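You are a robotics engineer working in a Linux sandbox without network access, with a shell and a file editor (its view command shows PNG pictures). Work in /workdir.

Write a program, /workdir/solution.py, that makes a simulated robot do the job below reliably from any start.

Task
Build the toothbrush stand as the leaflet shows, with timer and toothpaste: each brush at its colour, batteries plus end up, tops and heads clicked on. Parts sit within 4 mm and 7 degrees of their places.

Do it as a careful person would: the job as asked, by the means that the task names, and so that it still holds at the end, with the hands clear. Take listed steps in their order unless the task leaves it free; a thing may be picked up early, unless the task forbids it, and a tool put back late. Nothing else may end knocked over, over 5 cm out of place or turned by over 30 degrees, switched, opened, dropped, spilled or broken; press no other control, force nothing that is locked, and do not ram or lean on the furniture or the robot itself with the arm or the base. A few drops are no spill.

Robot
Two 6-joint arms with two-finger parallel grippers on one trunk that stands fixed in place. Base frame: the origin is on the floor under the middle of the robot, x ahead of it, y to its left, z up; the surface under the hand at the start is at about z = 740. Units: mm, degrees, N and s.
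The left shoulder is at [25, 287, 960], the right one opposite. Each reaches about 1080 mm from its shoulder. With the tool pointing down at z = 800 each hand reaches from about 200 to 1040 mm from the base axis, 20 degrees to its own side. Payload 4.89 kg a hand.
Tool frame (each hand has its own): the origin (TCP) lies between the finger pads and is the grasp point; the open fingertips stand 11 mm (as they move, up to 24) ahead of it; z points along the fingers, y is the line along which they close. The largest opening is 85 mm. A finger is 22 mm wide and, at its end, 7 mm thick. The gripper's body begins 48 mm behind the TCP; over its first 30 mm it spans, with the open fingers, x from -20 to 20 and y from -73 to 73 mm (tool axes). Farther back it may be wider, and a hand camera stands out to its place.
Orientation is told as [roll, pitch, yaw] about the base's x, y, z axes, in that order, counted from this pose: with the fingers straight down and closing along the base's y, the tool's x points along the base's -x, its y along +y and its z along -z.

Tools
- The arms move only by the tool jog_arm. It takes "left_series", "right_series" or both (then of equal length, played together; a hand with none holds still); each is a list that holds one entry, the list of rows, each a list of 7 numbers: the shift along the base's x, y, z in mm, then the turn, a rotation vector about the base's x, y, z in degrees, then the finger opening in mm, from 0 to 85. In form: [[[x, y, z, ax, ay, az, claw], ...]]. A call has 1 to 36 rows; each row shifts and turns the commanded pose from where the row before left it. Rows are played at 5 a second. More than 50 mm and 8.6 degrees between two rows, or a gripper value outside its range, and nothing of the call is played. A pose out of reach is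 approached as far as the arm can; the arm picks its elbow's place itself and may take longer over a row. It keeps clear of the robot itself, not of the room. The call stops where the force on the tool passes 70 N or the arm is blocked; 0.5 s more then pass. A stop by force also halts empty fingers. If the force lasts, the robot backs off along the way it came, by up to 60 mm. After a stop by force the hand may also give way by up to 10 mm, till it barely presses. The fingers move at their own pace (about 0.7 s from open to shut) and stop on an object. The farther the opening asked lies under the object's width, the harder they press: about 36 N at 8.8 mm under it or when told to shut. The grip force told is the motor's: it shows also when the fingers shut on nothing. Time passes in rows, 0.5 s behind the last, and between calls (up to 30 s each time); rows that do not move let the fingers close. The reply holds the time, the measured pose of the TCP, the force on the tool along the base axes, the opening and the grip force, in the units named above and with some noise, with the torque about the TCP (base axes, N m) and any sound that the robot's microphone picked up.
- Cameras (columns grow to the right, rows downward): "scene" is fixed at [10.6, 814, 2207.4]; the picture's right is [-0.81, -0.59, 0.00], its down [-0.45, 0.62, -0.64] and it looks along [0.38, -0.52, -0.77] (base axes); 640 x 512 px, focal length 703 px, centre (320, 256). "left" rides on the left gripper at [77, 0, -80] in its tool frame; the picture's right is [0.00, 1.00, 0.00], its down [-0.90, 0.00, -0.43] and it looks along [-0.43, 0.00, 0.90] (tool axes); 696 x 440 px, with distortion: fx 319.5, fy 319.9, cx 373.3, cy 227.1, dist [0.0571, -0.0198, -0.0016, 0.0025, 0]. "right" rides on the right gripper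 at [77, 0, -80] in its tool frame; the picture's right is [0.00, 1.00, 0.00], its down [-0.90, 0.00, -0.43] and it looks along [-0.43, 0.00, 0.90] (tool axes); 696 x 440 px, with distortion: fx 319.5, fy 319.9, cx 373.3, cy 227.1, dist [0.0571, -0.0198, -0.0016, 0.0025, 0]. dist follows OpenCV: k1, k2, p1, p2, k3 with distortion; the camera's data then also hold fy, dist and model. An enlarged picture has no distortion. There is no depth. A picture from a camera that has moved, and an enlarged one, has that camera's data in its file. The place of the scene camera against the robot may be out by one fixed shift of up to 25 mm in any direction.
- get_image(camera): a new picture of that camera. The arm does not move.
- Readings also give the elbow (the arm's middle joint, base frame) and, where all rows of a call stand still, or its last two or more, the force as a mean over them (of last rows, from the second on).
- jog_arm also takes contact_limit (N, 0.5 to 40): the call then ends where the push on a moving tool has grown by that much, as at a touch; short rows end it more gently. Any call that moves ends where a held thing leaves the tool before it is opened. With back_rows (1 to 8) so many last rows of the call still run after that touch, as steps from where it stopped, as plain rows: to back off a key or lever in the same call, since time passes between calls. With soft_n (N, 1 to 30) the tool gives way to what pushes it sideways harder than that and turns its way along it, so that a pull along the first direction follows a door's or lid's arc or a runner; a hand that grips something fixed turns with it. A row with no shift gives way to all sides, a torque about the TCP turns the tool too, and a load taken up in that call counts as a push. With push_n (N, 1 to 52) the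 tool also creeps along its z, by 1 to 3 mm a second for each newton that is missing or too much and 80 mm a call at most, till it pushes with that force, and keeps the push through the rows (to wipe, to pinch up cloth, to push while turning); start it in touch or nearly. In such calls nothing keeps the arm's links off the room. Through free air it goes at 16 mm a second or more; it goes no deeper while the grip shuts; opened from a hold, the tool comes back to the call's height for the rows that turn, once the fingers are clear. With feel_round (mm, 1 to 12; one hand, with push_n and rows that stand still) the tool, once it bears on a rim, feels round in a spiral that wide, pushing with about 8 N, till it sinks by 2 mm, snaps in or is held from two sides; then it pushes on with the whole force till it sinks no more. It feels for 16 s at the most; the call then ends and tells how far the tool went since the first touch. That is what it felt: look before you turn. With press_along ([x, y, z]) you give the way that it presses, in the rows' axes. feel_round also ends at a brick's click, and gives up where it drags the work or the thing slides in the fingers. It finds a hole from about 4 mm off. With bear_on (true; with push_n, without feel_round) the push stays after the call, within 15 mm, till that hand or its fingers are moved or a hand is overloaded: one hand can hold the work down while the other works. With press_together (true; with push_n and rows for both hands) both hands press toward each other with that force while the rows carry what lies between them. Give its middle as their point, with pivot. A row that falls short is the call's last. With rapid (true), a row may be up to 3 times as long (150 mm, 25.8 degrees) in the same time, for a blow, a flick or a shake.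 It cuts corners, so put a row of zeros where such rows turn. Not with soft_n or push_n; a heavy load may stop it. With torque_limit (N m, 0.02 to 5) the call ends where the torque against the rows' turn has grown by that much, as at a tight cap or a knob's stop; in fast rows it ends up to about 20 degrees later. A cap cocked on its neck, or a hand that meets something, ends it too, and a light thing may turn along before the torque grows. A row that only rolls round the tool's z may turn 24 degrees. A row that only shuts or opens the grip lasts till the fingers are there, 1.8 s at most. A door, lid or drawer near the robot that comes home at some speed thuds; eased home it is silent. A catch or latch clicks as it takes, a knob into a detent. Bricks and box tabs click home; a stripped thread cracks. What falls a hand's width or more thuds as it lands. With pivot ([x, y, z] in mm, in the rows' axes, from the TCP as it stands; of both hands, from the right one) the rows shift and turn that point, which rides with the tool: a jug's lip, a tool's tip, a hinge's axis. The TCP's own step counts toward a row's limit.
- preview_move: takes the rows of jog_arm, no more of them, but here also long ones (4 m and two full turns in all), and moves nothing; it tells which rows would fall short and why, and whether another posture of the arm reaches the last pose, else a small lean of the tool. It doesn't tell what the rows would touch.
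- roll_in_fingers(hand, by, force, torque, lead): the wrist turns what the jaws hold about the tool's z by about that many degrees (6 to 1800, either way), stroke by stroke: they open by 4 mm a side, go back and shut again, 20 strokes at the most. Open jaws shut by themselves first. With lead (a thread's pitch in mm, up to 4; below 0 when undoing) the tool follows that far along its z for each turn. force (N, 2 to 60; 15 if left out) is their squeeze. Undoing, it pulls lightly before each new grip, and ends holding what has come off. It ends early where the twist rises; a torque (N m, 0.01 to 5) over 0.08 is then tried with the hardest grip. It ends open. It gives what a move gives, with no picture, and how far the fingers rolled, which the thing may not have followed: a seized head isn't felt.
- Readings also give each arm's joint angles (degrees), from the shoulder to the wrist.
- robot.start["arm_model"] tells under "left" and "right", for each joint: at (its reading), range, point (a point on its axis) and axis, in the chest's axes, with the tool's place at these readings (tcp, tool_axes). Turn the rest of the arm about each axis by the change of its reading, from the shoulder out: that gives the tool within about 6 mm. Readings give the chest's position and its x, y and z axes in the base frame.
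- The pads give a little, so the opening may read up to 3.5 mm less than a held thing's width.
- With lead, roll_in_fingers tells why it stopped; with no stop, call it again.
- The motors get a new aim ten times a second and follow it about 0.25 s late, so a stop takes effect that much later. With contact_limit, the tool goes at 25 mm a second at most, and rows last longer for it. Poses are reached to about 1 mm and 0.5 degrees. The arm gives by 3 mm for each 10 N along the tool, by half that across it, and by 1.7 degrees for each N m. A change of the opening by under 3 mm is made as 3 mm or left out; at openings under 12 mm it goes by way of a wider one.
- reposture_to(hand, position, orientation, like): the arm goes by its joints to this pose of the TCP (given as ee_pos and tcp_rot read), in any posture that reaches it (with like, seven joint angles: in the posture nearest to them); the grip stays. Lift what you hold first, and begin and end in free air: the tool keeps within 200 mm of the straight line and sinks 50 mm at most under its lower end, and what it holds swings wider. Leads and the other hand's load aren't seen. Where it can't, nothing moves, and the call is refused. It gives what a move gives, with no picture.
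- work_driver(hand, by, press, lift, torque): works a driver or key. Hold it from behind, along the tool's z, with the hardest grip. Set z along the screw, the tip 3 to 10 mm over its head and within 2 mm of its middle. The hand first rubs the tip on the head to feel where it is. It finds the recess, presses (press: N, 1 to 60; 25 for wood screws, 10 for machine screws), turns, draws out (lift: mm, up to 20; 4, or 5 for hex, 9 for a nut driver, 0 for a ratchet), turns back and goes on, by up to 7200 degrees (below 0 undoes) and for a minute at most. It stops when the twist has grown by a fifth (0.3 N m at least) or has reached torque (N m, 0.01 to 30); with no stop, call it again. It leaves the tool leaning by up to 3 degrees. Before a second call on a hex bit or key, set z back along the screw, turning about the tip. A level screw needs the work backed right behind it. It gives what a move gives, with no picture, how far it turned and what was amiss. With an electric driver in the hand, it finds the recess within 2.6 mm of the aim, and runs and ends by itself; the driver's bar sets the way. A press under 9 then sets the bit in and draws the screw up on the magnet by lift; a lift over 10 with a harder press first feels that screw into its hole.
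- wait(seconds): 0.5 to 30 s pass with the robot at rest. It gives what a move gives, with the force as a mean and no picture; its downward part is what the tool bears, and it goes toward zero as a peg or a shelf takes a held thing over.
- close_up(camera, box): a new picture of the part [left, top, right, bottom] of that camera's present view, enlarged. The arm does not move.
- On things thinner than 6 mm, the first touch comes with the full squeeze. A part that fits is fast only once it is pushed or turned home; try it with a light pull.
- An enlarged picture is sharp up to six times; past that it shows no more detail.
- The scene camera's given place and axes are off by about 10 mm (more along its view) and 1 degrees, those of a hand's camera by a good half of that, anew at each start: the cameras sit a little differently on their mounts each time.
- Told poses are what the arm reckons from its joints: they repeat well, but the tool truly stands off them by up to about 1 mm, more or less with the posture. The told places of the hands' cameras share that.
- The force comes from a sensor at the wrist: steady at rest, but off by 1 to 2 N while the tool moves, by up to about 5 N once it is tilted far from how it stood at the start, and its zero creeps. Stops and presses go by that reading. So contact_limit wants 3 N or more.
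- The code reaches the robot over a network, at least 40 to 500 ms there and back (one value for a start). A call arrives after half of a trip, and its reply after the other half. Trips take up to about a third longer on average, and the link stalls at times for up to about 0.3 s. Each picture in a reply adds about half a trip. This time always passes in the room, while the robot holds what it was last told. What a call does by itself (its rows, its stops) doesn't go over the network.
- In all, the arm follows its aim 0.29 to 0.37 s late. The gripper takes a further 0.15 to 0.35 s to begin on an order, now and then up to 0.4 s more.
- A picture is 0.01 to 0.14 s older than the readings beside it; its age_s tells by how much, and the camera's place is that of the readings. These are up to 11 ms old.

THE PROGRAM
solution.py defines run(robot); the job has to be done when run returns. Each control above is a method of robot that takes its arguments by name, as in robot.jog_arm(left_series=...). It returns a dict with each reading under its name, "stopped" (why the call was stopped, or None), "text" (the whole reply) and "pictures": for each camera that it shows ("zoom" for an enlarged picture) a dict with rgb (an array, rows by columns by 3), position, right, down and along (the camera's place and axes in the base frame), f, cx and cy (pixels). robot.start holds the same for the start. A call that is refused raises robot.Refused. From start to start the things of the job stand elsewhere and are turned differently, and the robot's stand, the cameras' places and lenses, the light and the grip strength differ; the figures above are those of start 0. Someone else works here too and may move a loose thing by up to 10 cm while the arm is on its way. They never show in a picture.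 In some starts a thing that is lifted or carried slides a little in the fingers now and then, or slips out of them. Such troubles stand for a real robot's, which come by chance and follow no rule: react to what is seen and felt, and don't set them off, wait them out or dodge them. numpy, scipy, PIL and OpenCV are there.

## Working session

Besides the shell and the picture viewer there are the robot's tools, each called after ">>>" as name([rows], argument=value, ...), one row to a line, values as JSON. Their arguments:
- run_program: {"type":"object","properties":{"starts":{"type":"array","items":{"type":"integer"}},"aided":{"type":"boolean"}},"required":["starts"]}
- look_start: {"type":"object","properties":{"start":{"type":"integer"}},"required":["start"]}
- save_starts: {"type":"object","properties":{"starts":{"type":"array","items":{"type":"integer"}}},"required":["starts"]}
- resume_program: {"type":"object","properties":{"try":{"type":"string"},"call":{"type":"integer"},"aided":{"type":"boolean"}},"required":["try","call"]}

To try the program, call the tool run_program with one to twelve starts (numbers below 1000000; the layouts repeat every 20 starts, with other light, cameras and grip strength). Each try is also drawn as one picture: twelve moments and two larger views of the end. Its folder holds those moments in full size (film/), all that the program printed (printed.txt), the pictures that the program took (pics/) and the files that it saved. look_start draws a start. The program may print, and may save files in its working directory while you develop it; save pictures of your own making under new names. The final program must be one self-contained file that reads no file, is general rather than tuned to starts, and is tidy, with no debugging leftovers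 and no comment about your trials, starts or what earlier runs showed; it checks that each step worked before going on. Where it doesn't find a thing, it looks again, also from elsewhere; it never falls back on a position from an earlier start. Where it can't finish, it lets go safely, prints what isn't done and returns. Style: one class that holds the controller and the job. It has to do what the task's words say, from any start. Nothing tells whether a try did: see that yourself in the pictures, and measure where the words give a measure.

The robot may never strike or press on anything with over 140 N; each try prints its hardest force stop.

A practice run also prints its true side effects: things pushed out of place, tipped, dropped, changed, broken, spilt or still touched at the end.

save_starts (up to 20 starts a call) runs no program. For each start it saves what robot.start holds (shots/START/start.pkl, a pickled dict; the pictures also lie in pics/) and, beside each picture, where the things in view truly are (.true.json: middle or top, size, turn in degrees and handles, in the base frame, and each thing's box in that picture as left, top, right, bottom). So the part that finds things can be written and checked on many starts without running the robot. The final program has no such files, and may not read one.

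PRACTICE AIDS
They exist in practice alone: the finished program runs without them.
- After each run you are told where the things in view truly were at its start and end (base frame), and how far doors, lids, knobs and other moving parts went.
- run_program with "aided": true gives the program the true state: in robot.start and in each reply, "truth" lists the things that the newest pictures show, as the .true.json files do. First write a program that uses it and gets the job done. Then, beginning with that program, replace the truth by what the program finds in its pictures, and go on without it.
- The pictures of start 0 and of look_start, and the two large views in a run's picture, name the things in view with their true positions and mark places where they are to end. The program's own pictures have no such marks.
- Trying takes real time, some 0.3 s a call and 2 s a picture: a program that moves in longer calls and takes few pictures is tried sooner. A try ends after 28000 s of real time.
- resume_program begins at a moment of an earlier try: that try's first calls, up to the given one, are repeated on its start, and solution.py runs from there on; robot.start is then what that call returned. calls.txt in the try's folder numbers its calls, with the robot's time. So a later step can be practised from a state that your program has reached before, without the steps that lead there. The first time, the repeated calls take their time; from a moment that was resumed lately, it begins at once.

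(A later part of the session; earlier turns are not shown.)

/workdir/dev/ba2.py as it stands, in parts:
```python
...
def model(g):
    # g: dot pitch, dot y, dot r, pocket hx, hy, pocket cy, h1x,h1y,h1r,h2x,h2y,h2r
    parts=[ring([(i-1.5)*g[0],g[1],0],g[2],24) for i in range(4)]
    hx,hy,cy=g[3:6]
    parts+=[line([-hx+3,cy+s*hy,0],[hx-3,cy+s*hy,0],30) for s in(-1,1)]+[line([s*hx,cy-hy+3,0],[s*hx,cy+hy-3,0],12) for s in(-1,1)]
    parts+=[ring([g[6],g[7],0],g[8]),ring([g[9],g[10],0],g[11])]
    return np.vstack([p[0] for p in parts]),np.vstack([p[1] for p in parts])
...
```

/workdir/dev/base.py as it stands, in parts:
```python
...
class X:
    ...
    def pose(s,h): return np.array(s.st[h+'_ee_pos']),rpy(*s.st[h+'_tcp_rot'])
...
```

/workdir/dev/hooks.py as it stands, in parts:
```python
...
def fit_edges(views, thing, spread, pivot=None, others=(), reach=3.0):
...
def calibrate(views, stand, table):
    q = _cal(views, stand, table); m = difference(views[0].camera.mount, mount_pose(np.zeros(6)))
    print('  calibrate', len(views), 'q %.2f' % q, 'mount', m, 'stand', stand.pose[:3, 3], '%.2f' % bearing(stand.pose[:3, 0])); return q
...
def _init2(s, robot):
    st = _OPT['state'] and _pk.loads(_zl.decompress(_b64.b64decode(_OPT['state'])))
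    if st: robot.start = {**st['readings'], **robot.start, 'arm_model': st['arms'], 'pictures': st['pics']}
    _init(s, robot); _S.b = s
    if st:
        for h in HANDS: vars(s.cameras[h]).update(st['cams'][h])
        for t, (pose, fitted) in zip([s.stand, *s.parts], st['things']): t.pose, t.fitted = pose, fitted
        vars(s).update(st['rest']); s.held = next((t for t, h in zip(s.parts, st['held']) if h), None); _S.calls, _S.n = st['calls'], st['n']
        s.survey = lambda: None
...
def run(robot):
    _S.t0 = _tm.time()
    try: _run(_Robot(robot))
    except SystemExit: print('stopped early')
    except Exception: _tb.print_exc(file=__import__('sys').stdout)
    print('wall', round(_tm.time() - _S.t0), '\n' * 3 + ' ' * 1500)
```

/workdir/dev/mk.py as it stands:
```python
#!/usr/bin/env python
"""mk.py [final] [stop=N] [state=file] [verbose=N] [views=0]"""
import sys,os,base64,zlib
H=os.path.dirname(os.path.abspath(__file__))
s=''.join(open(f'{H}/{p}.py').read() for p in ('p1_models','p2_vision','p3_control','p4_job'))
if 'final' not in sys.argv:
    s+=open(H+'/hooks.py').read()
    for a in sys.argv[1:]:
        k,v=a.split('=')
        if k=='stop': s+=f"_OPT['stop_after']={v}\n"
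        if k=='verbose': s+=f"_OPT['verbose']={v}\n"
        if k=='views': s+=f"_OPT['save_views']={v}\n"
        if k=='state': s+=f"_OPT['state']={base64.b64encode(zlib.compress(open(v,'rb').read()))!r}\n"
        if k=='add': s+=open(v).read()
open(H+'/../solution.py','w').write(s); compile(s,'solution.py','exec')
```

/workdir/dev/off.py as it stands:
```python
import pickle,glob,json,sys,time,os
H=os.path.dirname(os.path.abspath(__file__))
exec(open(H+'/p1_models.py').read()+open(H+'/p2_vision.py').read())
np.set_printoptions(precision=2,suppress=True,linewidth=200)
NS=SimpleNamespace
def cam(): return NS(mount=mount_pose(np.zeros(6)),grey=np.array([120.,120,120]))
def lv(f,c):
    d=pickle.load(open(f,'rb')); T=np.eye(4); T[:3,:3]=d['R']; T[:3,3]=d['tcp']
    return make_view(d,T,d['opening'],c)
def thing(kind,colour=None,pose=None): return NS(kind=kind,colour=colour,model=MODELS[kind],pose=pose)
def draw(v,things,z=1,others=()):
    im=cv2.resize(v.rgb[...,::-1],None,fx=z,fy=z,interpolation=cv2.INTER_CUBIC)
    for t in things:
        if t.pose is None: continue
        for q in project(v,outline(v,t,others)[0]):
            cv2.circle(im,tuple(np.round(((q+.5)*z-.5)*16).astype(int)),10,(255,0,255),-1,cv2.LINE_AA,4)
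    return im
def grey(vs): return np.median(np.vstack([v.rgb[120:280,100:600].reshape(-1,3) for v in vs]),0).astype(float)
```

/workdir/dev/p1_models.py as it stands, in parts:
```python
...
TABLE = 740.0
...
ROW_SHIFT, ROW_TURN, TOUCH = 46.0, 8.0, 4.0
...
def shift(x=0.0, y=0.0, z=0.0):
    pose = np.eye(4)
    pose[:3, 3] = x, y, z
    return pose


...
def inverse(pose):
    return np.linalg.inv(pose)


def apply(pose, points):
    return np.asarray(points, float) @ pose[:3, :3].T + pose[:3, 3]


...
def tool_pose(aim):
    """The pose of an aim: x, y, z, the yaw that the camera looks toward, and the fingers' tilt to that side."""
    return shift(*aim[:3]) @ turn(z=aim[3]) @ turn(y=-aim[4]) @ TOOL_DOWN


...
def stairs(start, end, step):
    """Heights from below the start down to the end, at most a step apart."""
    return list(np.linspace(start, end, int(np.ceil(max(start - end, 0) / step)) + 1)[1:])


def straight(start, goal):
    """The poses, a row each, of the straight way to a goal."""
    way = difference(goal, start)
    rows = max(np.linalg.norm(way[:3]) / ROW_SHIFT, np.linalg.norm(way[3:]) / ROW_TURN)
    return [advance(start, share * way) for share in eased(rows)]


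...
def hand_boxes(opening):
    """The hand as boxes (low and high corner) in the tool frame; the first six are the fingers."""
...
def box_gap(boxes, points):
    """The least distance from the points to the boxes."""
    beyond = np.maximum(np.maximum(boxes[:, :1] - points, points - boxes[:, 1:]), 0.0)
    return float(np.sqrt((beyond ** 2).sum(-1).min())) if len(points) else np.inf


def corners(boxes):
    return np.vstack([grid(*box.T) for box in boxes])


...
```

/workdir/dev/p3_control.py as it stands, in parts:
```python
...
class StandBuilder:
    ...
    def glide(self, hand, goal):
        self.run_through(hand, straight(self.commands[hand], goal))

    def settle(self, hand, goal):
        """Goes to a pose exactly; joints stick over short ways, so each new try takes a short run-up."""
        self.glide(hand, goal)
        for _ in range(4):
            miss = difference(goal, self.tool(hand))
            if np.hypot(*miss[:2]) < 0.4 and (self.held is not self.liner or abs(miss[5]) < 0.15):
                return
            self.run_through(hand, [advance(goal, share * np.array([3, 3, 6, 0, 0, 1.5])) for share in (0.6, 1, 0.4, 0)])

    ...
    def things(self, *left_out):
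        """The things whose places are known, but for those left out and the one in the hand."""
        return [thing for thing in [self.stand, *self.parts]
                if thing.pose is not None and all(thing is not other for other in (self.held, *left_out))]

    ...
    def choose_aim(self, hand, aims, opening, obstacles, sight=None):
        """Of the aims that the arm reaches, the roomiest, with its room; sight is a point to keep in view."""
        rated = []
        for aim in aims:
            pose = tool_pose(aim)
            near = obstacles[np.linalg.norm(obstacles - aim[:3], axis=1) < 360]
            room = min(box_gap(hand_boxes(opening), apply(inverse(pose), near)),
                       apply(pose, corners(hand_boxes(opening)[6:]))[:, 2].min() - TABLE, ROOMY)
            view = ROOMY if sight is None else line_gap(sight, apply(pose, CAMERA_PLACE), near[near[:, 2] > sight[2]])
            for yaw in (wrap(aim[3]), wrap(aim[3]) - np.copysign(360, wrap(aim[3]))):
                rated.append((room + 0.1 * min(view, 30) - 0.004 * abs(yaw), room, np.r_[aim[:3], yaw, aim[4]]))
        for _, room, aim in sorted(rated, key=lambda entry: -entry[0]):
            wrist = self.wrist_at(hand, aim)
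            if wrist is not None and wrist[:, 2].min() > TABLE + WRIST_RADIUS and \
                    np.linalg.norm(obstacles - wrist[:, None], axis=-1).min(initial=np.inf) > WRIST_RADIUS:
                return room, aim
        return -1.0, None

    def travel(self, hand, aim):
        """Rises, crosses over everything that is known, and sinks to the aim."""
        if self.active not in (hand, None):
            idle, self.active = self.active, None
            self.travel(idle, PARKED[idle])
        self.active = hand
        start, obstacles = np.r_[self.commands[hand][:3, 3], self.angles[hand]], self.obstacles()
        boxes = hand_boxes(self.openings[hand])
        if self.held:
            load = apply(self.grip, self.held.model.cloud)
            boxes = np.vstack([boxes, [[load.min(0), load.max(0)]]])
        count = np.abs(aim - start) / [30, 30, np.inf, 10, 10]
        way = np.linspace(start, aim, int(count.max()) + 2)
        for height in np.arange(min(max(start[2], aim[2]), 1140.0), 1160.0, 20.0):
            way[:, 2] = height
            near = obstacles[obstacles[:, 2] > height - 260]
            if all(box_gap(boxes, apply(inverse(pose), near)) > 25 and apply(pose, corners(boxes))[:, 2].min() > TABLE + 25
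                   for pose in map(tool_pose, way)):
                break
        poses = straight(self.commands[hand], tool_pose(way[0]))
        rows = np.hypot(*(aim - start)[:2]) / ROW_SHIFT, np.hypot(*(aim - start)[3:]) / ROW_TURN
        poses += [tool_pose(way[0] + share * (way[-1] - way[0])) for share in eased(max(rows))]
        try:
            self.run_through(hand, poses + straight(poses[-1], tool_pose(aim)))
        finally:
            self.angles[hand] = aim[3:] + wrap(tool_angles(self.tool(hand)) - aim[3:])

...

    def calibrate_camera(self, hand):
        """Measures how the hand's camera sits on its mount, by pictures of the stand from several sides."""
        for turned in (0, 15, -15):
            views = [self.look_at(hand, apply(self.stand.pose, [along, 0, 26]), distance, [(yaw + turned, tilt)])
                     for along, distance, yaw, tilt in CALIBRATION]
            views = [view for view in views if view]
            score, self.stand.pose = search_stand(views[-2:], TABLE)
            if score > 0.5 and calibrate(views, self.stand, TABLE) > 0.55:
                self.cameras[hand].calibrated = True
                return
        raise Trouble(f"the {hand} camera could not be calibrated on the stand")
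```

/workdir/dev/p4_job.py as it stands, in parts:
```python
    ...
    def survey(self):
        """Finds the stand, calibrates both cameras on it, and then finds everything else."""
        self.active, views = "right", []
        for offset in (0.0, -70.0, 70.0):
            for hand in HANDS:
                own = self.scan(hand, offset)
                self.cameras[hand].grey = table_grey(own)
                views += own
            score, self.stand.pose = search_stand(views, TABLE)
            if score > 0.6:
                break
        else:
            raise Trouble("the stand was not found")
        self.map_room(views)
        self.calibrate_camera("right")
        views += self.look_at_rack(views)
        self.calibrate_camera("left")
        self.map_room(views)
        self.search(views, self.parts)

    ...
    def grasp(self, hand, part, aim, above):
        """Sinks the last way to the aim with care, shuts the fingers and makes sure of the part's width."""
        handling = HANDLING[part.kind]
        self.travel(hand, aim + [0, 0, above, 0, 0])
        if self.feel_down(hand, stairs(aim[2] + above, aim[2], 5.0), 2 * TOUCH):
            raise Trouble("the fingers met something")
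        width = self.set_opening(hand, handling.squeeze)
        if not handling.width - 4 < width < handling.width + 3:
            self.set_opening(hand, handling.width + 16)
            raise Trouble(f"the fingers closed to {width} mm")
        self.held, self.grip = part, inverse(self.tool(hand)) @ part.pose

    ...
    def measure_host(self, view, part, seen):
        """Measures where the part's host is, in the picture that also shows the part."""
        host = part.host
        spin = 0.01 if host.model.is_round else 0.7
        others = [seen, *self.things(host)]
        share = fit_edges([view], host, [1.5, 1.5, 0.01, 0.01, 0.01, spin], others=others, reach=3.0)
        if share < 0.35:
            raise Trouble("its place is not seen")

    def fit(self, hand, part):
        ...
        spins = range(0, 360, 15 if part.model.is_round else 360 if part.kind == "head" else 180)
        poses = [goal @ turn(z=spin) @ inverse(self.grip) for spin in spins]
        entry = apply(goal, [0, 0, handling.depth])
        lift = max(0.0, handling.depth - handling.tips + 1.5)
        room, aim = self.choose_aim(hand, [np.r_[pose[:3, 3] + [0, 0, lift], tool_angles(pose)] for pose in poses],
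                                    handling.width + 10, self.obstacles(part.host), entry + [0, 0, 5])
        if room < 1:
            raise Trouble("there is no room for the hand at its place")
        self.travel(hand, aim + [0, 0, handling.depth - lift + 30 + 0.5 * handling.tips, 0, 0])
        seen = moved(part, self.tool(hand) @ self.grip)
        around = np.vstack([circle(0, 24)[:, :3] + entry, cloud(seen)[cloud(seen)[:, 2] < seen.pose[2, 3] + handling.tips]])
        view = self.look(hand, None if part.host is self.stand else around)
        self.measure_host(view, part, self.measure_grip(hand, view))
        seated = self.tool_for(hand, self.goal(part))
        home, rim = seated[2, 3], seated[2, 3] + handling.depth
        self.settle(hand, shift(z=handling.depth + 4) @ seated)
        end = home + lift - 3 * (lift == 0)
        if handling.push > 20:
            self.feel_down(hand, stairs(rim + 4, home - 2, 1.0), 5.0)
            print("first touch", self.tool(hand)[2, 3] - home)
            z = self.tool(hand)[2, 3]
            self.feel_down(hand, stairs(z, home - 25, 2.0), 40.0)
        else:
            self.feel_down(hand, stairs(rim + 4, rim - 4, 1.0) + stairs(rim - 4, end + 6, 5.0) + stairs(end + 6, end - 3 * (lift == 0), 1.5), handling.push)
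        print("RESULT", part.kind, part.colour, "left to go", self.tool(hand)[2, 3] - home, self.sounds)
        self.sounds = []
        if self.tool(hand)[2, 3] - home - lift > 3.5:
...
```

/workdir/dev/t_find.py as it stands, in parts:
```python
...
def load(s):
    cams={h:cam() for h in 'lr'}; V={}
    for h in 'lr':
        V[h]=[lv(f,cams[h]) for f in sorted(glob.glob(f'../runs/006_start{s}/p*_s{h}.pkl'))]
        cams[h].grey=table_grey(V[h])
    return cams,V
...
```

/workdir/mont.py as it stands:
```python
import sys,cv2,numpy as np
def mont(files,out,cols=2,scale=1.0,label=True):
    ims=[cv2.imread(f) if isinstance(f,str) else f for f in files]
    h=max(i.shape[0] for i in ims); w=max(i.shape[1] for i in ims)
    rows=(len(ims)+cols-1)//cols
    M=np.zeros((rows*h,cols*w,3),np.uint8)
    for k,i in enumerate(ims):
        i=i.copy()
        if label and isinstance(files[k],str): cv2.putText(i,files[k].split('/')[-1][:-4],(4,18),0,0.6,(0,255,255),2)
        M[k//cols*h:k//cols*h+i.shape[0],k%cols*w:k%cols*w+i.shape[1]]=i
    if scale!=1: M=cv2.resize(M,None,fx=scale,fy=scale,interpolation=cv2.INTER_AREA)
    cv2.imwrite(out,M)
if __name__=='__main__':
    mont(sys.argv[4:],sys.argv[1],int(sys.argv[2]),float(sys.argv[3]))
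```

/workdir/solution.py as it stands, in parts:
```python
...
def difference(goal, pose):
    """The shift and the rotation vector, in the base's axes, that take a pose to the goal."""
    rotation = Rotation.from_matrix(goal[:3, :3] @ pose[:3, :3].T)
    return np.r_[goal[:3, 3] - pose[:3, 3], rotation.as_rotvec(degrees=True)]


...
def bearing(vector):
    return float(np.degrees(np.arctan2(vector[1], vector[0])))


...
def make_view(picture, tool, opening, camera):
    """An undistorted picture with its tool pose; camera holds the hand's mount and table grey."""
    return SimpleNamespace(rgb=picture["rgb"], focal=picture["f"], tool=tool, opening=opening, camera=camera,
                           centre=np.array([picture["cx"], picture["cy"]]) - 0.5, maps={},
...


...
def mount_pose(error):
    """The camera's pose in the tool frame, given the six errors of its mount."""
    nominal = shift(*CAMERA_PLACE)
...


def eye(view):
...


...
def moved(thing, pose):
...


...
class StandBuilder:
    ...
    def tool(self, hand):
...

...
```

>>> run_program(starts=[7], aided=true)

```text
start 7: the program ran to its end; ended at 158 s after 79 calls; force stops 0; side effects: ws liner is still touched; picture: runs/009_start7/film.png
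truly, at the start (base frame, mm): stone stand middle [543.0, -55.0, 753.0], turned -90.0 degrees; white liner middle [379.0, -28.0, 756.0], turned -90.0 degrees; red brush barrel middle [688.0, -19.0, 769.0], turned 149.0 degrees; brush battery middle [530.0, 347.0, 765.0], turned 41.0 degrees; yellow brush barrel middle [648.0, 119.0, 769.0], turned -72.0 degrees; brush battery middle [496.0, 281.0, 765.0], turned -15.0 degrees; green brush barrel middle [471.0, 387.0, 769.0], turned -7.0 degrees; brush battery middle [709.0, 359.0, 765.0], turned -92.0 degrees; blue brush barrel middle [370.0, 212.0, 769.0], turned -3.0 degrees; brush battery middle [662.0, 404.0, 765.0], turned 52.0 degrees; sand timer middle [438.0, 51.0, 782.0], turned 34.0 degrees; mint toothpaste middle [410.0, -198.0, 800.0], turned 25.0 degrees; red motor top middle [441.0, -335.0, 751.0], turned -156.0 degrees; red brush head middle [672.0, -440.0, 789.0], turned -106.0 degrees; yellow motor top middle [435.0, -410.0, 751.0], turned -174.0 degrees; yellow brush head middle [684.0, -397.0, 789.0], turned -106.0 degrees
truly, at the end (base frame, mm): stone stand middle [543.0, -55.0, 753.0], turned -90.0 degrees; white liner middle [541.0, -55.0, 823.0], turned -90.0 degrees; red brush barrel middle [688.0, -19.0, 769.0], turned 149.0 degrees; brush battery middle [530.0, 347.0, 765.0], turned 41.0 degrees; yellow brush barrel middle [648.0, 119.0, 769.0], turned -72.0 degrees; brush battery middle [496.0, 281.0, 765.0], turned -15.0 degrees; green brush barrel middle [471.0, 387.0, 769.0], turned -7.0 degrees; brush battery middle [709.0, 359.0, 765.0], turned -92.0 degrees; blue brush barrel middle [370.0, 212.0, 769.0], turned -3.0 degrees; brush battery middle [662.0, 404.0, 765.0],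 turned 52.0 degrees; sand timer middle [438.0, 51.0, 782.0], turned 34.0 degrees; mint toothpaste middle [410.0, -198.0, 800.0], turned 25.0 degrees; red motor top middle [441.0, -335.0, 751.0], turned -156.0 degrees; red brush head middle [672.0, -440.0, 789.0], turned -106.0 degrees; yellow motor top middle [435.0, -410.0, 751.0], turned -174.0 degrees; yellow brush head middle [684.0, -397.0, 789.0], turned -106.0 degrees
] o40.0/46.9  
  f001_measure_grip_liner_None share 0.88 moved [-1.28  1.53 -0.05  0.08  0.    0.06] at [541.11 -53.86 806.85] vs truth [ 0.11  1.09 -0.15] yaw 90.1/-90.0 tilt 0.2/0
  f002_measure_host_stand_None share 0.00 moved [0. 0. 0. 0. 0. 0.] at [543.21 -55.27 739.85] vs truth [ 0.21 -0.27 -0.15] yaw -90.0/-90.0 tilt 0.0/0
Traceback (most recent call last):
  File "solution.py", line 1285, in run
    try: _run(_Robot(robot))
         ~~~~^^^^^^^^^^^^^^^
  File "solution.py", line 1205, in run
    StandBuilder(robot).build()
    ~~~~~~~~~~~~~~~~~~~~~~~~~^^
  File "solution.py", line 1201, in build
    self.fit(self.take(part), part)
    ~~~~~~~~^^^^^^^^^^^^^^^^^^^^^^^
  File "solution.py", line 1173, in fit
    self.measure_host(view, part, self.measure_grip(hand, view))
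    ~~~~~~~~~~~~~~~~~^^^^^^^^^^^^^^^^^^^^^^^^^^^^^^^^^^^^^^^^^^^
  File "solution.py", line 1156, in measure_host
    raise Trouble("its place is not seen")
<run_path>.Trouble: its place is not seen
wall 103
```

```bash
cd /workdir; cut -c1-260 runs/009_start7/printed.txt
```

```text
  calibrate 6 q 0.81 mount [-4.26  2.27  4.67  0.58 -0.18  0.15] stand [543.22 -55.23 740.24] -89.92
  calibrate 6 q 0.83 mount [ 4.81 -1.01 -6.06 -0.31 -0.17 -0.02] stand [543.21 -55.27 739.85] -89.97
  found line  378,-28; barr red 690,-20; barr yel 649,120; barr gre 471,387; barr blu 370,212; batt pur 662,403; batt pur 709,358; batt pur 530,346; batt pur 496,280; top red 440,-336L; top yel 434,-411L; top gre 578,-345L; top blu 509,-441; head red 676,-442;
== take liner None call 69 t 123.3 wall 84
  f000_confirm_liner_None share 0.83 moved [ 1.18 -0.57 -0.   -0.    0.    0.08] at [379.18 -28.57 740.  ] vs truth [ 0.18 -0.57 -0.  ] yaw 90.1/-90.0 tilt 0.0/0
   #75 t150.2 l n4 d[  0.     0.   -18.39] {'contact_limit': 8.0} -> [378.0, -28.1, 784.7] [-0.2, 0.1, -89.9] F[0.0, -0.4, 1.1] o56.2/0.1  
   #76 t152.3 l n1 d[0. 0. 0.]  -> [378.0, -28.1, 784.9] [-0.1, 0.0, -89.9] F[-0.2, -0.8, 0.9] o40.0/46.9  
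  f001_measure_grip_liner_None share 0.88 moved [-1.28  1.53 -0.05  0.08  0.    0.06] at [541.11 -53.86 806.85] vs truth [ 0.11  1.09 -0.15] yaw 90.1/-90.0 tilt 0.2/0
  f002_measure_host_stand_None share 0.00 moved [0. 0. 0. 0. 0. 0.] at [543.21 -55.27 739.85] vs truth [ 0.21 -0.27 -0.15] yaw -90.0/-90.0 tilt 0.0/0
Traceback (most recent call last):
  File "solution.py", line 1285, in run
    try: _run(_Robot(robot))
         ~~~~^^^^^^^^^^^^^^^
  File "solution.py", line 1205, in run
    StandBuilder(robot).build()
    ~~~~~~~~~~~~~~~~~~~~~~~~~^^
  File "solution.py", line 1201, in build
    self.fit(self.take(part), part)
    ~~~~~~~~^^^^^^^^^^^^^^^^^^^^^^^
  File "solution.py", line 1173, in fit
    self.measure_host(view, part, self.measure_grip(hand, view))
    ~~~~~~~~~~~~~~~~~^^^^^^^^^^^^^^^^^^^^^^^^^^^^^^^^^^^^^^^^^^^
  File "solution.py", line 1156, in measure_host
    raise Trouble("its place is not seen")
<run_path>.Trouble: its place is not seen
wall 103 


                                                                                                                                                                                                                                                                    
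```

```bash
cd /workdir; wc -l solution.py dev/p*.py dev/hooks.py; ls runs/009_start7 | head -30; python mont.py /tmp/m.png 2 1.0 runs/009_start7/f00*.jpg
```

```text
  1288 solution.py
   289 dev/p1_models.py
   438 dev/p2_vision.py
   218 dev/p3_control.py
   260 dev/p4_job.py
    83 dev/hooks.py
  2576 total
calls.txt
f000_confirm_liner_None.jpg
f000_confirm_liner_None.pkl
f001_measure_grip_liner_None.jpg
f001_measure_grip_liner_None.pkl
f002_measure_host_stand_None.jpg
f002_measure_host_stand_None.pkl
film
film.png
pics
printed.txt
search_69.pkl
solution.py
state_69.pkl
```

View /tmp/m.png

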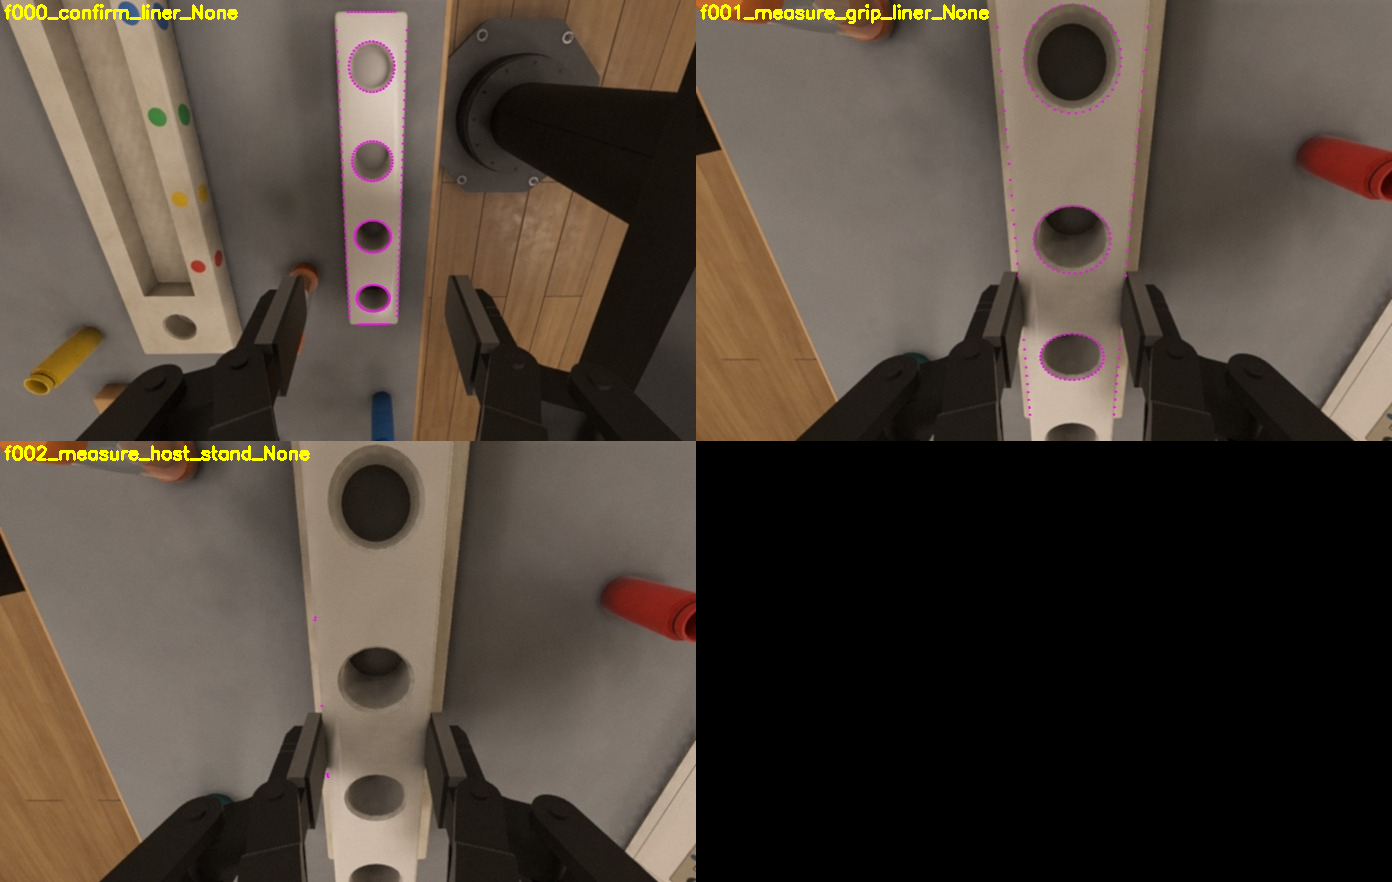

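```bash
cd /workdir/dev
cat >> off.py <<'EOF'
def vw(d,c):
    T=np.eye(4); T[:3,:3]=d['R']; T[:3,3]=d['tcp']; return make_view(d,T,d['opening'],c)
def lf(f):
    d=pickle.load(open(f,'rb')); c=NS(mount=d['mount'],grey=d['grey']); v=vw(d['view'],c)
    mk=lambda b: thing(b['kind'],b['colour'],b['pose'])
    return NS(view=v,before=mk(d['before']),after=mk(d['after']),spread=d['spread'],pivot=d['pivot'],others=[mk(o) for o in d['others']],reach=d['reach'])
EOF
python - <<'EOF'
from off import *
c=pickle.load(open('cams7.pkl','rb'))
for h in 'lr': print(h,difference(c[h].mount,mount_pose(np.zeros(6))))
for f in sorted(glob.glob('../runs/009_start7/f00[01]*.pkl')):
    for name in ('run','16'):
        r=lf(f)
        if name=='16': r.view.camera.mount=c['l'].mount
        for sp in (r.spread,[3,3,3,2,2,2]):
            t=moved(r.before,r.before.pose); s=fit_edges([r.view],t,sp,r.pivot,r.others,r.reach)
            print(f[-28:],name,round(s,2),t.pose[:3,3],t.pose[:3,2]*57.3,round(bearing(t.pose[:3,0]),2),'tool',r.view.tool[:3,3])
EOF
```

```text
l [ 3.59 -0.62 -6.29 -0.28  0.02  0.08]
r [-4.68  2.12  4.76  0.49 -0.12  0.22]
/f000_confirm_liner_None.pkl run 0.83 [379.18 -28.57 740.  ] [ 0.   0.  57.3] 90.08 tool [378.2 -28.2 895.6]
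/f000_confirm_liner_None.pkl run 0.87 [379.23 -28.63 740.41] [-0.2   0.28 57.3 ] 90.13 tool [378.2 -28.2 895.6]
/f000_confirm_liner_None.pkl 16 0.86 [379.   -28.12 740.  ] [ 0.   0.  57.3] 89.99 tool [378.2 -28.2 895.6]
/f000_confirm_liner_None.pkl 16 0.86 [379.07 -28.24 740.36] [-0.21  0.48 57.3 ] 90.04 tool [378.2 -28.2 895.6]
_measure_grip_liner_None.pkl run 0.88 [541.11 -53.86 806.85] [ 0.   -0.18 57.3 ] 90.13 tool [541.2 -55.  851.8]
_measure_grip_liner_None.pkl run 0.88 [541.18 -53.85 806.85] [-0.18 -0.17 57.3 ] 90.12 tool [541.2 -55.  851.8]
_measure_grip_liner_None.pkl 16 0.87 [541.31 -54.63 806.8 ] [ 0.   -0.37 57.3 ] 90.03 tool [541.2 -55.  851.8]
_measure_grip_liner_None.pkl 16 0.87 [541.36 -54.63 806.8 ] [-0.13 -0.36 57.3 ] 90.02 tool [541.2 -55.  851.8]
```

```bash
cd /workdir/dev; python - <<'EOF'
s=open('p3_control.py').read()
s=s.replace('''    def travel(self, hand, aim):''','''    def room_at(self, hand, aims):
        """The least room that the hand and its load have at any of these aims."""
        boxes, obstacles = hand_boxes(self.openings[hand]), self.obstacles()
        if self.held:
            load = apply(self.grip, self.held.model.cloud)
            boxes = np.vstack([boxes, [[load.min(0), load.max(0)]]])
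        return min(min(box_gap(boxes, apply(inverse(tool_pose(aim)), nearby(obstacles, aim[:3]))),
                       apply(tool_pose(aim), corners(boxes))[:, 2].min() - TABLE) for aim in aims)

    def travel(self, hand, aim):''')
a=s.index("        start, obstacles = np.r_[self.commands[hand][:3, 3]"); b=s.index("        poses = straight(self.commands[hand], tool_pose(way[0]))")
s=s[:a]+'''        start = np.r_[self.commands[hand][:3, 3], self.angles[hand]]
        count = int((np.abs(aim - start) / [30, 30, np.inf, 10, 10]).max())
        way = np.linspace(start, aim, count + 2)
        for height in np.arange(min(max(start[2], aim[2]), 1140.0), 1160.0, 20.0):
            way[:, 2] = height
            if self.room_at(hand, way) > (25 if count else 5):
                break
'''+s[b:]
s=s.replace("near = obstacles[np.linalg.norm(obstacles - aim[:3], axis=1) < 360]","near = nearby(obstacles, aim[:3])")
s=s.replace('''    def calibrate_camera(self, hand):''','''    def calibrate_camera(self, hand, far_views):''')
s=s.replace('''calibrate(views, self.stand, TABLE) > 0.55''','''calibrate(views + far_views, self.stand, TABLE) > 0.55''')
open('p3_control.py','w').write(s)
s=open('p1_models.py').read()
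s=s.replace('''def corners(boxes):''','''def nearby(points, place):
    return points[np.linalg.norm(points - place, axis=1) < 300]


def corners(boxes):''')
open('p1_models.py','w').write(s)
s=open('p4_job.py').read()
s=s.replace('self.calibrate_camera("right")','self.calibrate_camera("right", [view for view in views if view.camera is self.cameras["right"]])')
s=s.replace('self.calibrate_camera("left")','self.calibrate_camera("left", [view for view in views if view.camera is self.cameras["left"]])')
s=s.replace('''        self.travel(hand, aim + [0, 0, above, 0, 0])
''','''        self.travel(hand, aim + [0, 0, above, 0, 0])
        self.settle(hand, tool_pose(aim + [0, 0, above, 0, 0]), 0.7)
''')
s=s.replace('''        self.travel(hand, aim + [0, 0, handling.depth - lift + 30 + 0.5 * handling.tips, 0, 0])
''','''        hovers = [aim + [0, 0, handling.depth - lift + 30 + 0.5 * handling.tips, 0, 0]]
        if part is self.liner:
            hovers = [np.r_[apply(tool_pose(aim), [0, side * (70 + up / 4), -38 - up]), aim[3:]]
                      for up in (0, 40, 80, 120) for side in (1, -1)]
        self.travel(hand, next((hover for hover in hovers if self.room_at(hand, [hover]) > 10), hovers[-1]))
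''')
s=s.replace('''        spin = 0.01 if host.model.is_round else 0.7
        others = [seen, *self.things(host)]
        share = fit_edges([view], host, [1.5, 1.5, 0.01, 0.01, 0.01, spin], others=others, reach=3.0)''','''        spread = [1.5, 1.5, 0.01, 0.01, 0.01, 0.01] if host.model.is_round else [1.5, 1.5, 0.5, 0.01, 0.01, 0.7]
        share = fit_edges([view], host, spread, others=[seen, *self.things(host)], reach=3.0)''')
s=s.replace("self.settle(hand, shift(z=handling.depth + 4) @ seated)","self.settle(hand, shift(z=handling.depth + 5) @ seated, 0.4)")
s=s.replace("stairs(rim + 4,","stairs(rim + 5,")
open('p4_job.py','w').write(s)
s=open('p3_control.py').read()
s=s.replace('''    def settle(self, hand, goal):''','''    def settle(self, hand, goal, tolerance):''').replace("np.hypot(*miss[:2]) < 0.4 and","np.hypot(*miss[:2]) < tolerance and")
s=s.replace('''        self.glide(hand, goal)
        for _ in range(4):''','''        if np.abs(difference(goal, self.tool(hand))).max() > 2:
            self.glide(hand, goal)
        for _ in range(5):''')
open('p3_control.py','w').write(s)
EOF
python mk.py state=../runs/009_start7/state_69.pkl verbose=2
```

```text
(no output)
```

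>>> resume_program(try="009_start7", call=69, aided=true)

```text
start 7: the program ran to its end; ended at 124 s after 0 calls; force stops 0; side effects: none; picture: runs/010_start7/film.png
truly, at the start (base frame, mm): stone stand middle [543.0, -55.0, 753.0], turned -90.0 degrees; white liner middle [379.0, -28.0, 756.0], turned -90.0 degrees; red brush barrel middle [688.0, -19.0, 769.0], turned 149.0 degrees; brush battery middle [530.0, 347.0, 765.0], turned 41.0 degrees; yellow brush barrel middle [648.0, 119.0, 769.0], turned -72.0 degrees; brush battery middle [496.0, 281.0, 765.0], turned -15.0 degrees; green brush barrel middle [471.0, 387.0, 769.0], turned -7.0 degrees; brush battery middle [709.0, 359.0, 765.0], turned -92.0 degrees; blue brush barrel middle [370.0, 212.0, 769.0], turned -3.0 degrees; brush battery middle [662.0, 404.0, 765.0], turned 52.0 degrees; sand timer middle [438.0, 51.0, 782.0], turned 34.0 degrees; mint toothpaste middle [410.0, -198.0, 800.0], turned 25.0 degrees; red motor top middle [441.0, -335.0, 751.0], turned -156.0 degrees; red brush head middle [672.0, -440.0, 789.0], turned -106.0 degrees; yellow motor top middle [435.0, -410.0, 751.0], turned -174.0 degrees; yellow brush head middle [684.0, -397.0, 789.0], turned -106.0 degrees
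truly, at the end (base frame, mm): stone stand middle [543.0, -55.0, 753.0], turned -90.0 degrees; white liner middle [379.0, -28.0, 756.0], turned -90.0 degrees; red brush barrel middle [688.0, -19.0, 769.0], turned 149.0 degrees; brush battery middle [530.0, 347.0, 765.0], turned 41.0 degrees; yellow brush barrel middle [648.0, 119.0, 769.0], turned -72.0 degrees; brush battery middle [496.0, 281.0, 765.0], turned -15.0 degrees; green brush barrel middle [471.0, 387.0, 769.0], turned -7.0 degrees; brush battery middle [709.0, 359.0, 765.0], turned -92.0 degrees; blue brush barrel middle [370.0, 212.0, 769.0], turned -3.0 degrees; brush battery middle [662.0, 404.0, 765.0], turned 52.0 degrees; sand timer middle [438.0, 51.0, 782.0], turned 34.0 degrees; mint toothpaste middle [410.0, -198.0, 800.0], turned 25.0 degrees; red motor top middle [441.0, -335.0, 751.0], turned -156.0 degrees; red brush head middle [672.0, -440.0, 789.0], turned -106.0 degrees; yellow motor top middle [435.0, -410.0, 751.0], turned -174.0 degrees; yellow brush head middle [684.0, -397.0, 789.0], turned -106.0 degrees
== take liner None call 69 t 123.5 wall 0
Traceback (most recent call last):
  File "solution.py", line 1297, in run
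    try: _run(_Robot(robot))
         ~~~~^^^^^^^^^^^^^^^
  File "solution.py", line 1217, in run
    StandBuilder(robot).build()
    ~~~~~~~~~~~~~~~~~~~~~~~~~^^
  File "solution.py", line 1213, in build
    self.fit(self.take(part), part)
             ~~~~~~~~~^^^^^^
  File "solution.py", line 1269, in g
    if pre: pre(s, *a, **k)
            ~~~^^^^^^^^^^^^
  File "solution.py", line 1277, in _pre_take
    _pk.dump(_state(s), open(f'state_{_S.calls}.pkl', 'wb'))
    ~~~~~~~~^^^^^^^^^^^^^^^^^^^^^^^^^^^^^^^^^^^^^^^^^^^^^^^^
AttributeError: Can't get local object '_init2.<locals>.<lambda>'
wall 0
```

```bash
cd /workdir; d=$(ls -d runs/* | tail -1); echo $d; cut -c1-230 $d/printed.txt | head -70
```

```text
runs/010_start7
== take liner None call 69 t 123.5 wall 0
Traceback (most recent call last):
  File "solution.py", line 1297, in run
    try: _run(_Robot(robot))
         ~~~~^^^^^^^^^^^^^^^
  File "solution.py", line 1217, in run
    StandBuilder(robot).build()
    ~~~~~~~~~~~~~~~~~~~~~~~~~^^
  File "solution.py", line 1213, in build
    self.fit(self.take(part), part)
             ~~~~~~~~~^^^^^^
  File "solution.py", line 1269, in g
    if pre: pre(s, *a, **k)
            ~~~^^^^^^^^^^^^
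  File "solution.py", line 1277, in _pre_take
    _pk.dump(_state(s), open(f'state_{_S.calls}.pkl', 'wb'))
    ~~~~~~~~^^^^^^^^^^^^^^^^^^^^^^^^^^^^^^^^^^^^^^^^^^^^^^^^
AttributeError: Can't get local object '_init2.<locals>.<lambda>'
wall 0 


                                                                                                                                                                                                                                      
```

```bash
cd /workdir/dev; sed -i '/s.survey = lambda: None/d' hooks.py; sed -i "s/' ' \* 1500/' ' * 2500/" hooks.py; python mk.py state=../runs/009_start7/state_69.pkl verbose=1
```

```text
(no output)
```

>>> resume_program(try="009_start7", call=69, aided=true)

```text
start 7: the program ran to its end; ended at 181 s after 27 calls; force stops 0; side effects: ws red barrel is still touched; picture: runs/011_start7/film.png
truly, at the start (base frame, mm): stone stand middle [543.0, -55.0, 753.0], turned -90.0 degrees; white liner middle [379.0, -28.0, 756.0], turned -90.0 degrees; red brush barrel middle [688.0, -19.0, 769.0], turned 149.0 degrees; brush battery middle [530.0, 347.0, 765.0], turned 41.0 degrees; yellow brush barrel middle [648.0, 119.0, 769.0], turned -72.0 degrees; brush battery middle [496.0, 281.0, 765.0], turned -15.0 degrees; green brush barrel middle [471.0, 387.0, 769.0], turned -7.0 degrees; brush battery middle [709.0, 359.0, 765.0], turned -92.0 degrees; blue brush barrel middle [370.0, 212.0, 769.0], turned -3.0 degrees; brush battery middle [662.0, 404.0, 765.0], turned 52.0 degrees; sand timer middle [438.0, 51.0, 782.0], turned 34.0 degrees; mint toothpaste middle [410.0, -198.0, 800.0], turned 25.0 degrees; red motor top middle [441.0, -335.0, 751.0], turned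 -156.0 degrees; red brush head middle [672.0, -440.0, 789.0], turned -106.0 degrees; yellow motor top middle [435.0, -410.0, 751.0], turned -174.0 degrees; yellow brush head middle [684.0, -397.0, 789.0], turned -106.0 degrees
truly, at the end (base frame, mm): stone stand middle [543.0, -55.0, 753.0], turned -90.0 degrees; white liner middle [543.0, -56.0, 762.0], turned -90.0 degrees; red brush barrel middle [543.0, 28.0, 852.0], turned 149.0 degrees; brush battery middle [530.0, 347.0, 765.0], turned 41.0 degrees; yellow brush barrel middle [648.0, 119.0, 769.0], turned -72.0 degrees; brush battery middle [496.0, 281.0, 765.0], turned -15.0 degrees; green brush barrel middle [471.0, 387.0, 769.0], turned -7.0 degrees; brush battery middle [709.0, 359.0, 765.0], turned -92.0 degrees; blue brush barrel middle [370.0, 212.0, 769.0], turned -3.0 degrees; brush battery middle [662.0, 404.0, 765.0], turned 52.0 degrees; sand timer middle [438.0, 51.0, 782.0], turned 34.0 degrees; mint toothpaste middle [410.0, -198.0, 800.0], turned 25.0 degrees; red motor top middle [441.0, -335.0, 751.0], turned -156.0 degrees; red brush head middle [672.0, -440.0, 789.0], turned -106.0 degrees; yellow motor top middle [435.0, -410.0, 751.0], turned -174.0 degrees; yellow brush head middle [684.0, -397.0, 789.0], turned -106.0 degrees
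```

```bash
cd /workdir; d=$(ls -d runs/* | tail -1); echo $d; cut -c1-230 $d/printed.txt | head -70
```

```text
runs/011_start7
== take liner None call 69 t 123.5 wall 0
  f000_confirm_liner_None share 0.83 moved [ 0.88 -0.47 -0.   -0.    0.    0.21] at [378.88 -28.47 740.  ] vs truth [-0.12 -0.47 -0.  ] yaw 90.2/-90.0 tilt 0.0/0
   #77 t144.8 l n4 d[  0.     0.   -18.63] {'contact_limit': 8.0} -> [378.6, -28.0, 783.9] [-0.1, -0.1, -89.8] F[0.2, -0.9, 0.6] o56.2/0.0  
   #78 t146.9 l n1 d[0. 0. 0.]  -> [378.5, -28.0, 784.0] [-0.1, -0.1, -89.8] F[0.1, -0.8, 0.9] o40.0/46.6  
  f001_measure_grip_liner_None share 0.93 moved [-0.53  1.65 -0.26  0.16  0.01  0.  ] at [612.06 -53.52 783.34] vs truth [ 0.06  0.44 -0.66] yaw 90.2/-90.0 tilt 0.2/0
  f002_measure_host_stand_None share 0.97 moved [-0.06  0.89 -0.06 -0.   -0.   -0.12] at [543.15 -54.38 739.78] vs truth [ 0.15  0.62 -0.22] yaw -90.1/-90.0 tilt 0.0/0
   #84 t160.2 l n18 d[  0.     0.   -31.14] {'contact_limit': 12} -> [543.5, -55.6, 790.1] [-0.1, -0.2, -90.0] F[-0.6, -0.2, 0.6] o40.0/46.9  stopped in row 18 (left hand): the force on the tool changed by as much as was asked; th
RESULT liner None left to go 0.052082720574389896 []
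   #85 t161.5 l n1 d[0. 0. 0.]  -> [543.4, -55.6, 790.1] [-0.1, -0.2, -90.0] F[-0.2, -0.7, 0.5] o50.0/0.0  
  f003_fit_liner_None share 0.83 moved [-0.21 -0.62  0.   -0.   -0.    0.07] at [543.15 -55.12 745.78] vs truth [ 0.15  0.88 -0.22] yaw -90.0/-90.0 tilt 0.0/0
== take barrel red call 88 t 163.8 wall 29
  f004_confirm_barrel_red share 0.66 moved [-0.63  0.11 -0.   -0.   -0.    0.  ] at [688.13 -19.51 740.  ] vs truth [ 0.13 -0.51 -0.  ] yaw 0.0/149.0 tilt 0.0/0
   #93 t174.9 l n7 d[  0.     0.   -34.03] {'contact_limit': 8.0} -> [688.0, -19.3, 796.1] [-0.2, -0.1, -0.2] F[0.0, -0.1, 0.6] o39.2/0.0  
   #94 t176.4 l n1 d[0. 0. 0.]  -> [688.1, -19.3, 796.1] [0.2, 0.3, -0.2] F[0.2, -0.6, 0.6] o22.6/46.2  
Traceback (most recent call last):
  File "solution.py", line 1296, in run
    try: _run(_Robot(robot))
         ~~~~^^^^^^^^^^^^^^^
  File "solution.py", line 1217, in run
    StandBuilder(robot).build()
    ~~~~~~~~~~~~~~~~~~~~~~~~~^^
  File "solution.py", line 1213, in build
    self.fit(self.take(part), part)
    ~~~~~~~~^^^^^^^^^^^^^^^^^^^^^^^
  File "solution.py", line 1184, in fit
    view = self.look(hand, None if part.host is self.stand else around)
  File "solution.py", line 916, in look
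    lens = make_view(self.robot.start["pictures"][hand], self.tool(hand), OPEN, camera)
  File "solution.py", line 302, in make_view
    smooth=cv2.GaussianBlur(picture["rgb"].astype(np.float32), (0, 0), 0.9))
           ~~~~~~~~~~~~~~~~^^^^^^^^^^^^^^^^^^^^^^^^^^^^^^^^^^^^^^^^^^^^^^^^
cv2.error: OpenCV(4.12.0) /io/opencv/modules/core/src/matrix.cpp:1097: error: (-215:Assertion failed) dims <= 2 && step[0] > 0 in function 'locateROI'

wall 40 


                                                                                                                                                                                                                                      
```

```bash
cd /workdir/dev; sed -i "s/'pictures': st\['pics'\]}/'pictures': {h: p | dict(rgb=np.zeros((440, 696, 3), np.uint8)) for h, p in st['pics'].items()}}/" hooks.py; python mk.py state=../runs/011_start7/state_88.pkl verbose=1
cat > ../last.sh <<'EOF'
#!/bin/bash
d=${1:-$(ls -d /workdir/runs/* | tail -1)}; echo $d
grep -v '^ *$' $d/printed.txt | sed -e 's/stopped in row \([0-9]*\) ([a-z]* hand): the force on the tool changed by as much.*/TOUCH row \1/' -e "s/{'contact_limit': \([0-9.]*\)}/cl\1/" -e 's/  */ /g' | cut -c1-${W:-200}
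EOF
chmod +x ../last.sh
```

```text
(no output)
```

>>> resume_program(try="011_start7", call=88, aided=true)

```text
start 7: the program ran to its end; ended at 302 s after 76 calls; force stops 0; side effects: none; picture: runs/012_start7/film.png
truly, at the start (base frame, mm): stone stand middle [543.0, -55.0, 753.0], turned -90.0 degrees; white liner middle [379.0, -28.0, 756.0], turned -90.0 degrees; red brush barrel middle [688.0, -19.0, 769.0], turned 149.0 degrees; brush battery middle [530.0, 347.0, 765.0], turned 41.0 degrees; yellow brush barrel middle [648.0, 119.0, 769.0], turned -72.0 degrees; brush battery middle [496.0, 281.0, 765.0], turned -15.0 degrees; green brush barrel middle [471.0, 387.0, 769.0], turned -7.0 degrees; brush battery middle [709.0, 359.0, 765.0], turned -92.0 degrees; blue brush barrel middle [370.0, 212.0, 769.0], turned -3.0 degrees; brush battery middle [662.0, 404.0, 765.0], turned 52.0 degrees; sand timer middle [438.0, 51.0, 782.0], turned 34.0 degrees; mint toothpaste middle [410.0, -198.0, 800.0], turned 25.0 degrees; red motor top middle [441.0, -335.0, 751.0], turned -156.0 degrees; red brush head middle [672.0, -440.0, 789.0], turned -106.0 degrees; yellow motor top middle [435.0, -410.0, 751.0], turned -174.0 degrees; yellow brush head middle [684.0, -397.0, 789.0], turned -106.0 degrees
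truly, at the end (base frame, mm): stone stand middle [543.0, -55.0, 753.0], turned -90.0 degrees; white liner middle [543.0, -56.0, 762.0], turned -90.0 degrees; red brush barrel middle [543.0, 27.0, 779.0], turned 148.0 degrees; brush battery middle [530.0, 347.0, 765.0], turned 41.0 degrees; yellow brush barrel middle [543.0, -28.0, 779.0], turned -27.0 degrees; brush battery middle [496.0, 281.0, 765.0], turned -15.0 degrees; green brush barrel middle [543.0, -84.0, 779.0], turned 40.0 degrees; brush battery middle [709.0, 359.0, 765.0], turned -92.0 degrees; blue brush barrel middle [543.0, -138.0, 779.0], turned 43.0 degrees; brush battery middle [662.0, 403.0, 765.0], turned 48.0 degrees; sand timer middle [438.0, 51.0, 782.0], turned 34.0 degrees; mint toothpaste middle [410.0, -198.0, 800.0], turned 25.0 degrees; red motor top middle [441.0, -335.0, 751.0], turned -156.0 degrees; red brush head middle [672.0, -440.0, 789.0], turned -106.0 degrees; yellow motor top middle [435.0, -410.0, 751.0], turned -174.0 degrees; yellow brush head middle [684.0, -397.0, 789.0], turned -106.0 degrees
```

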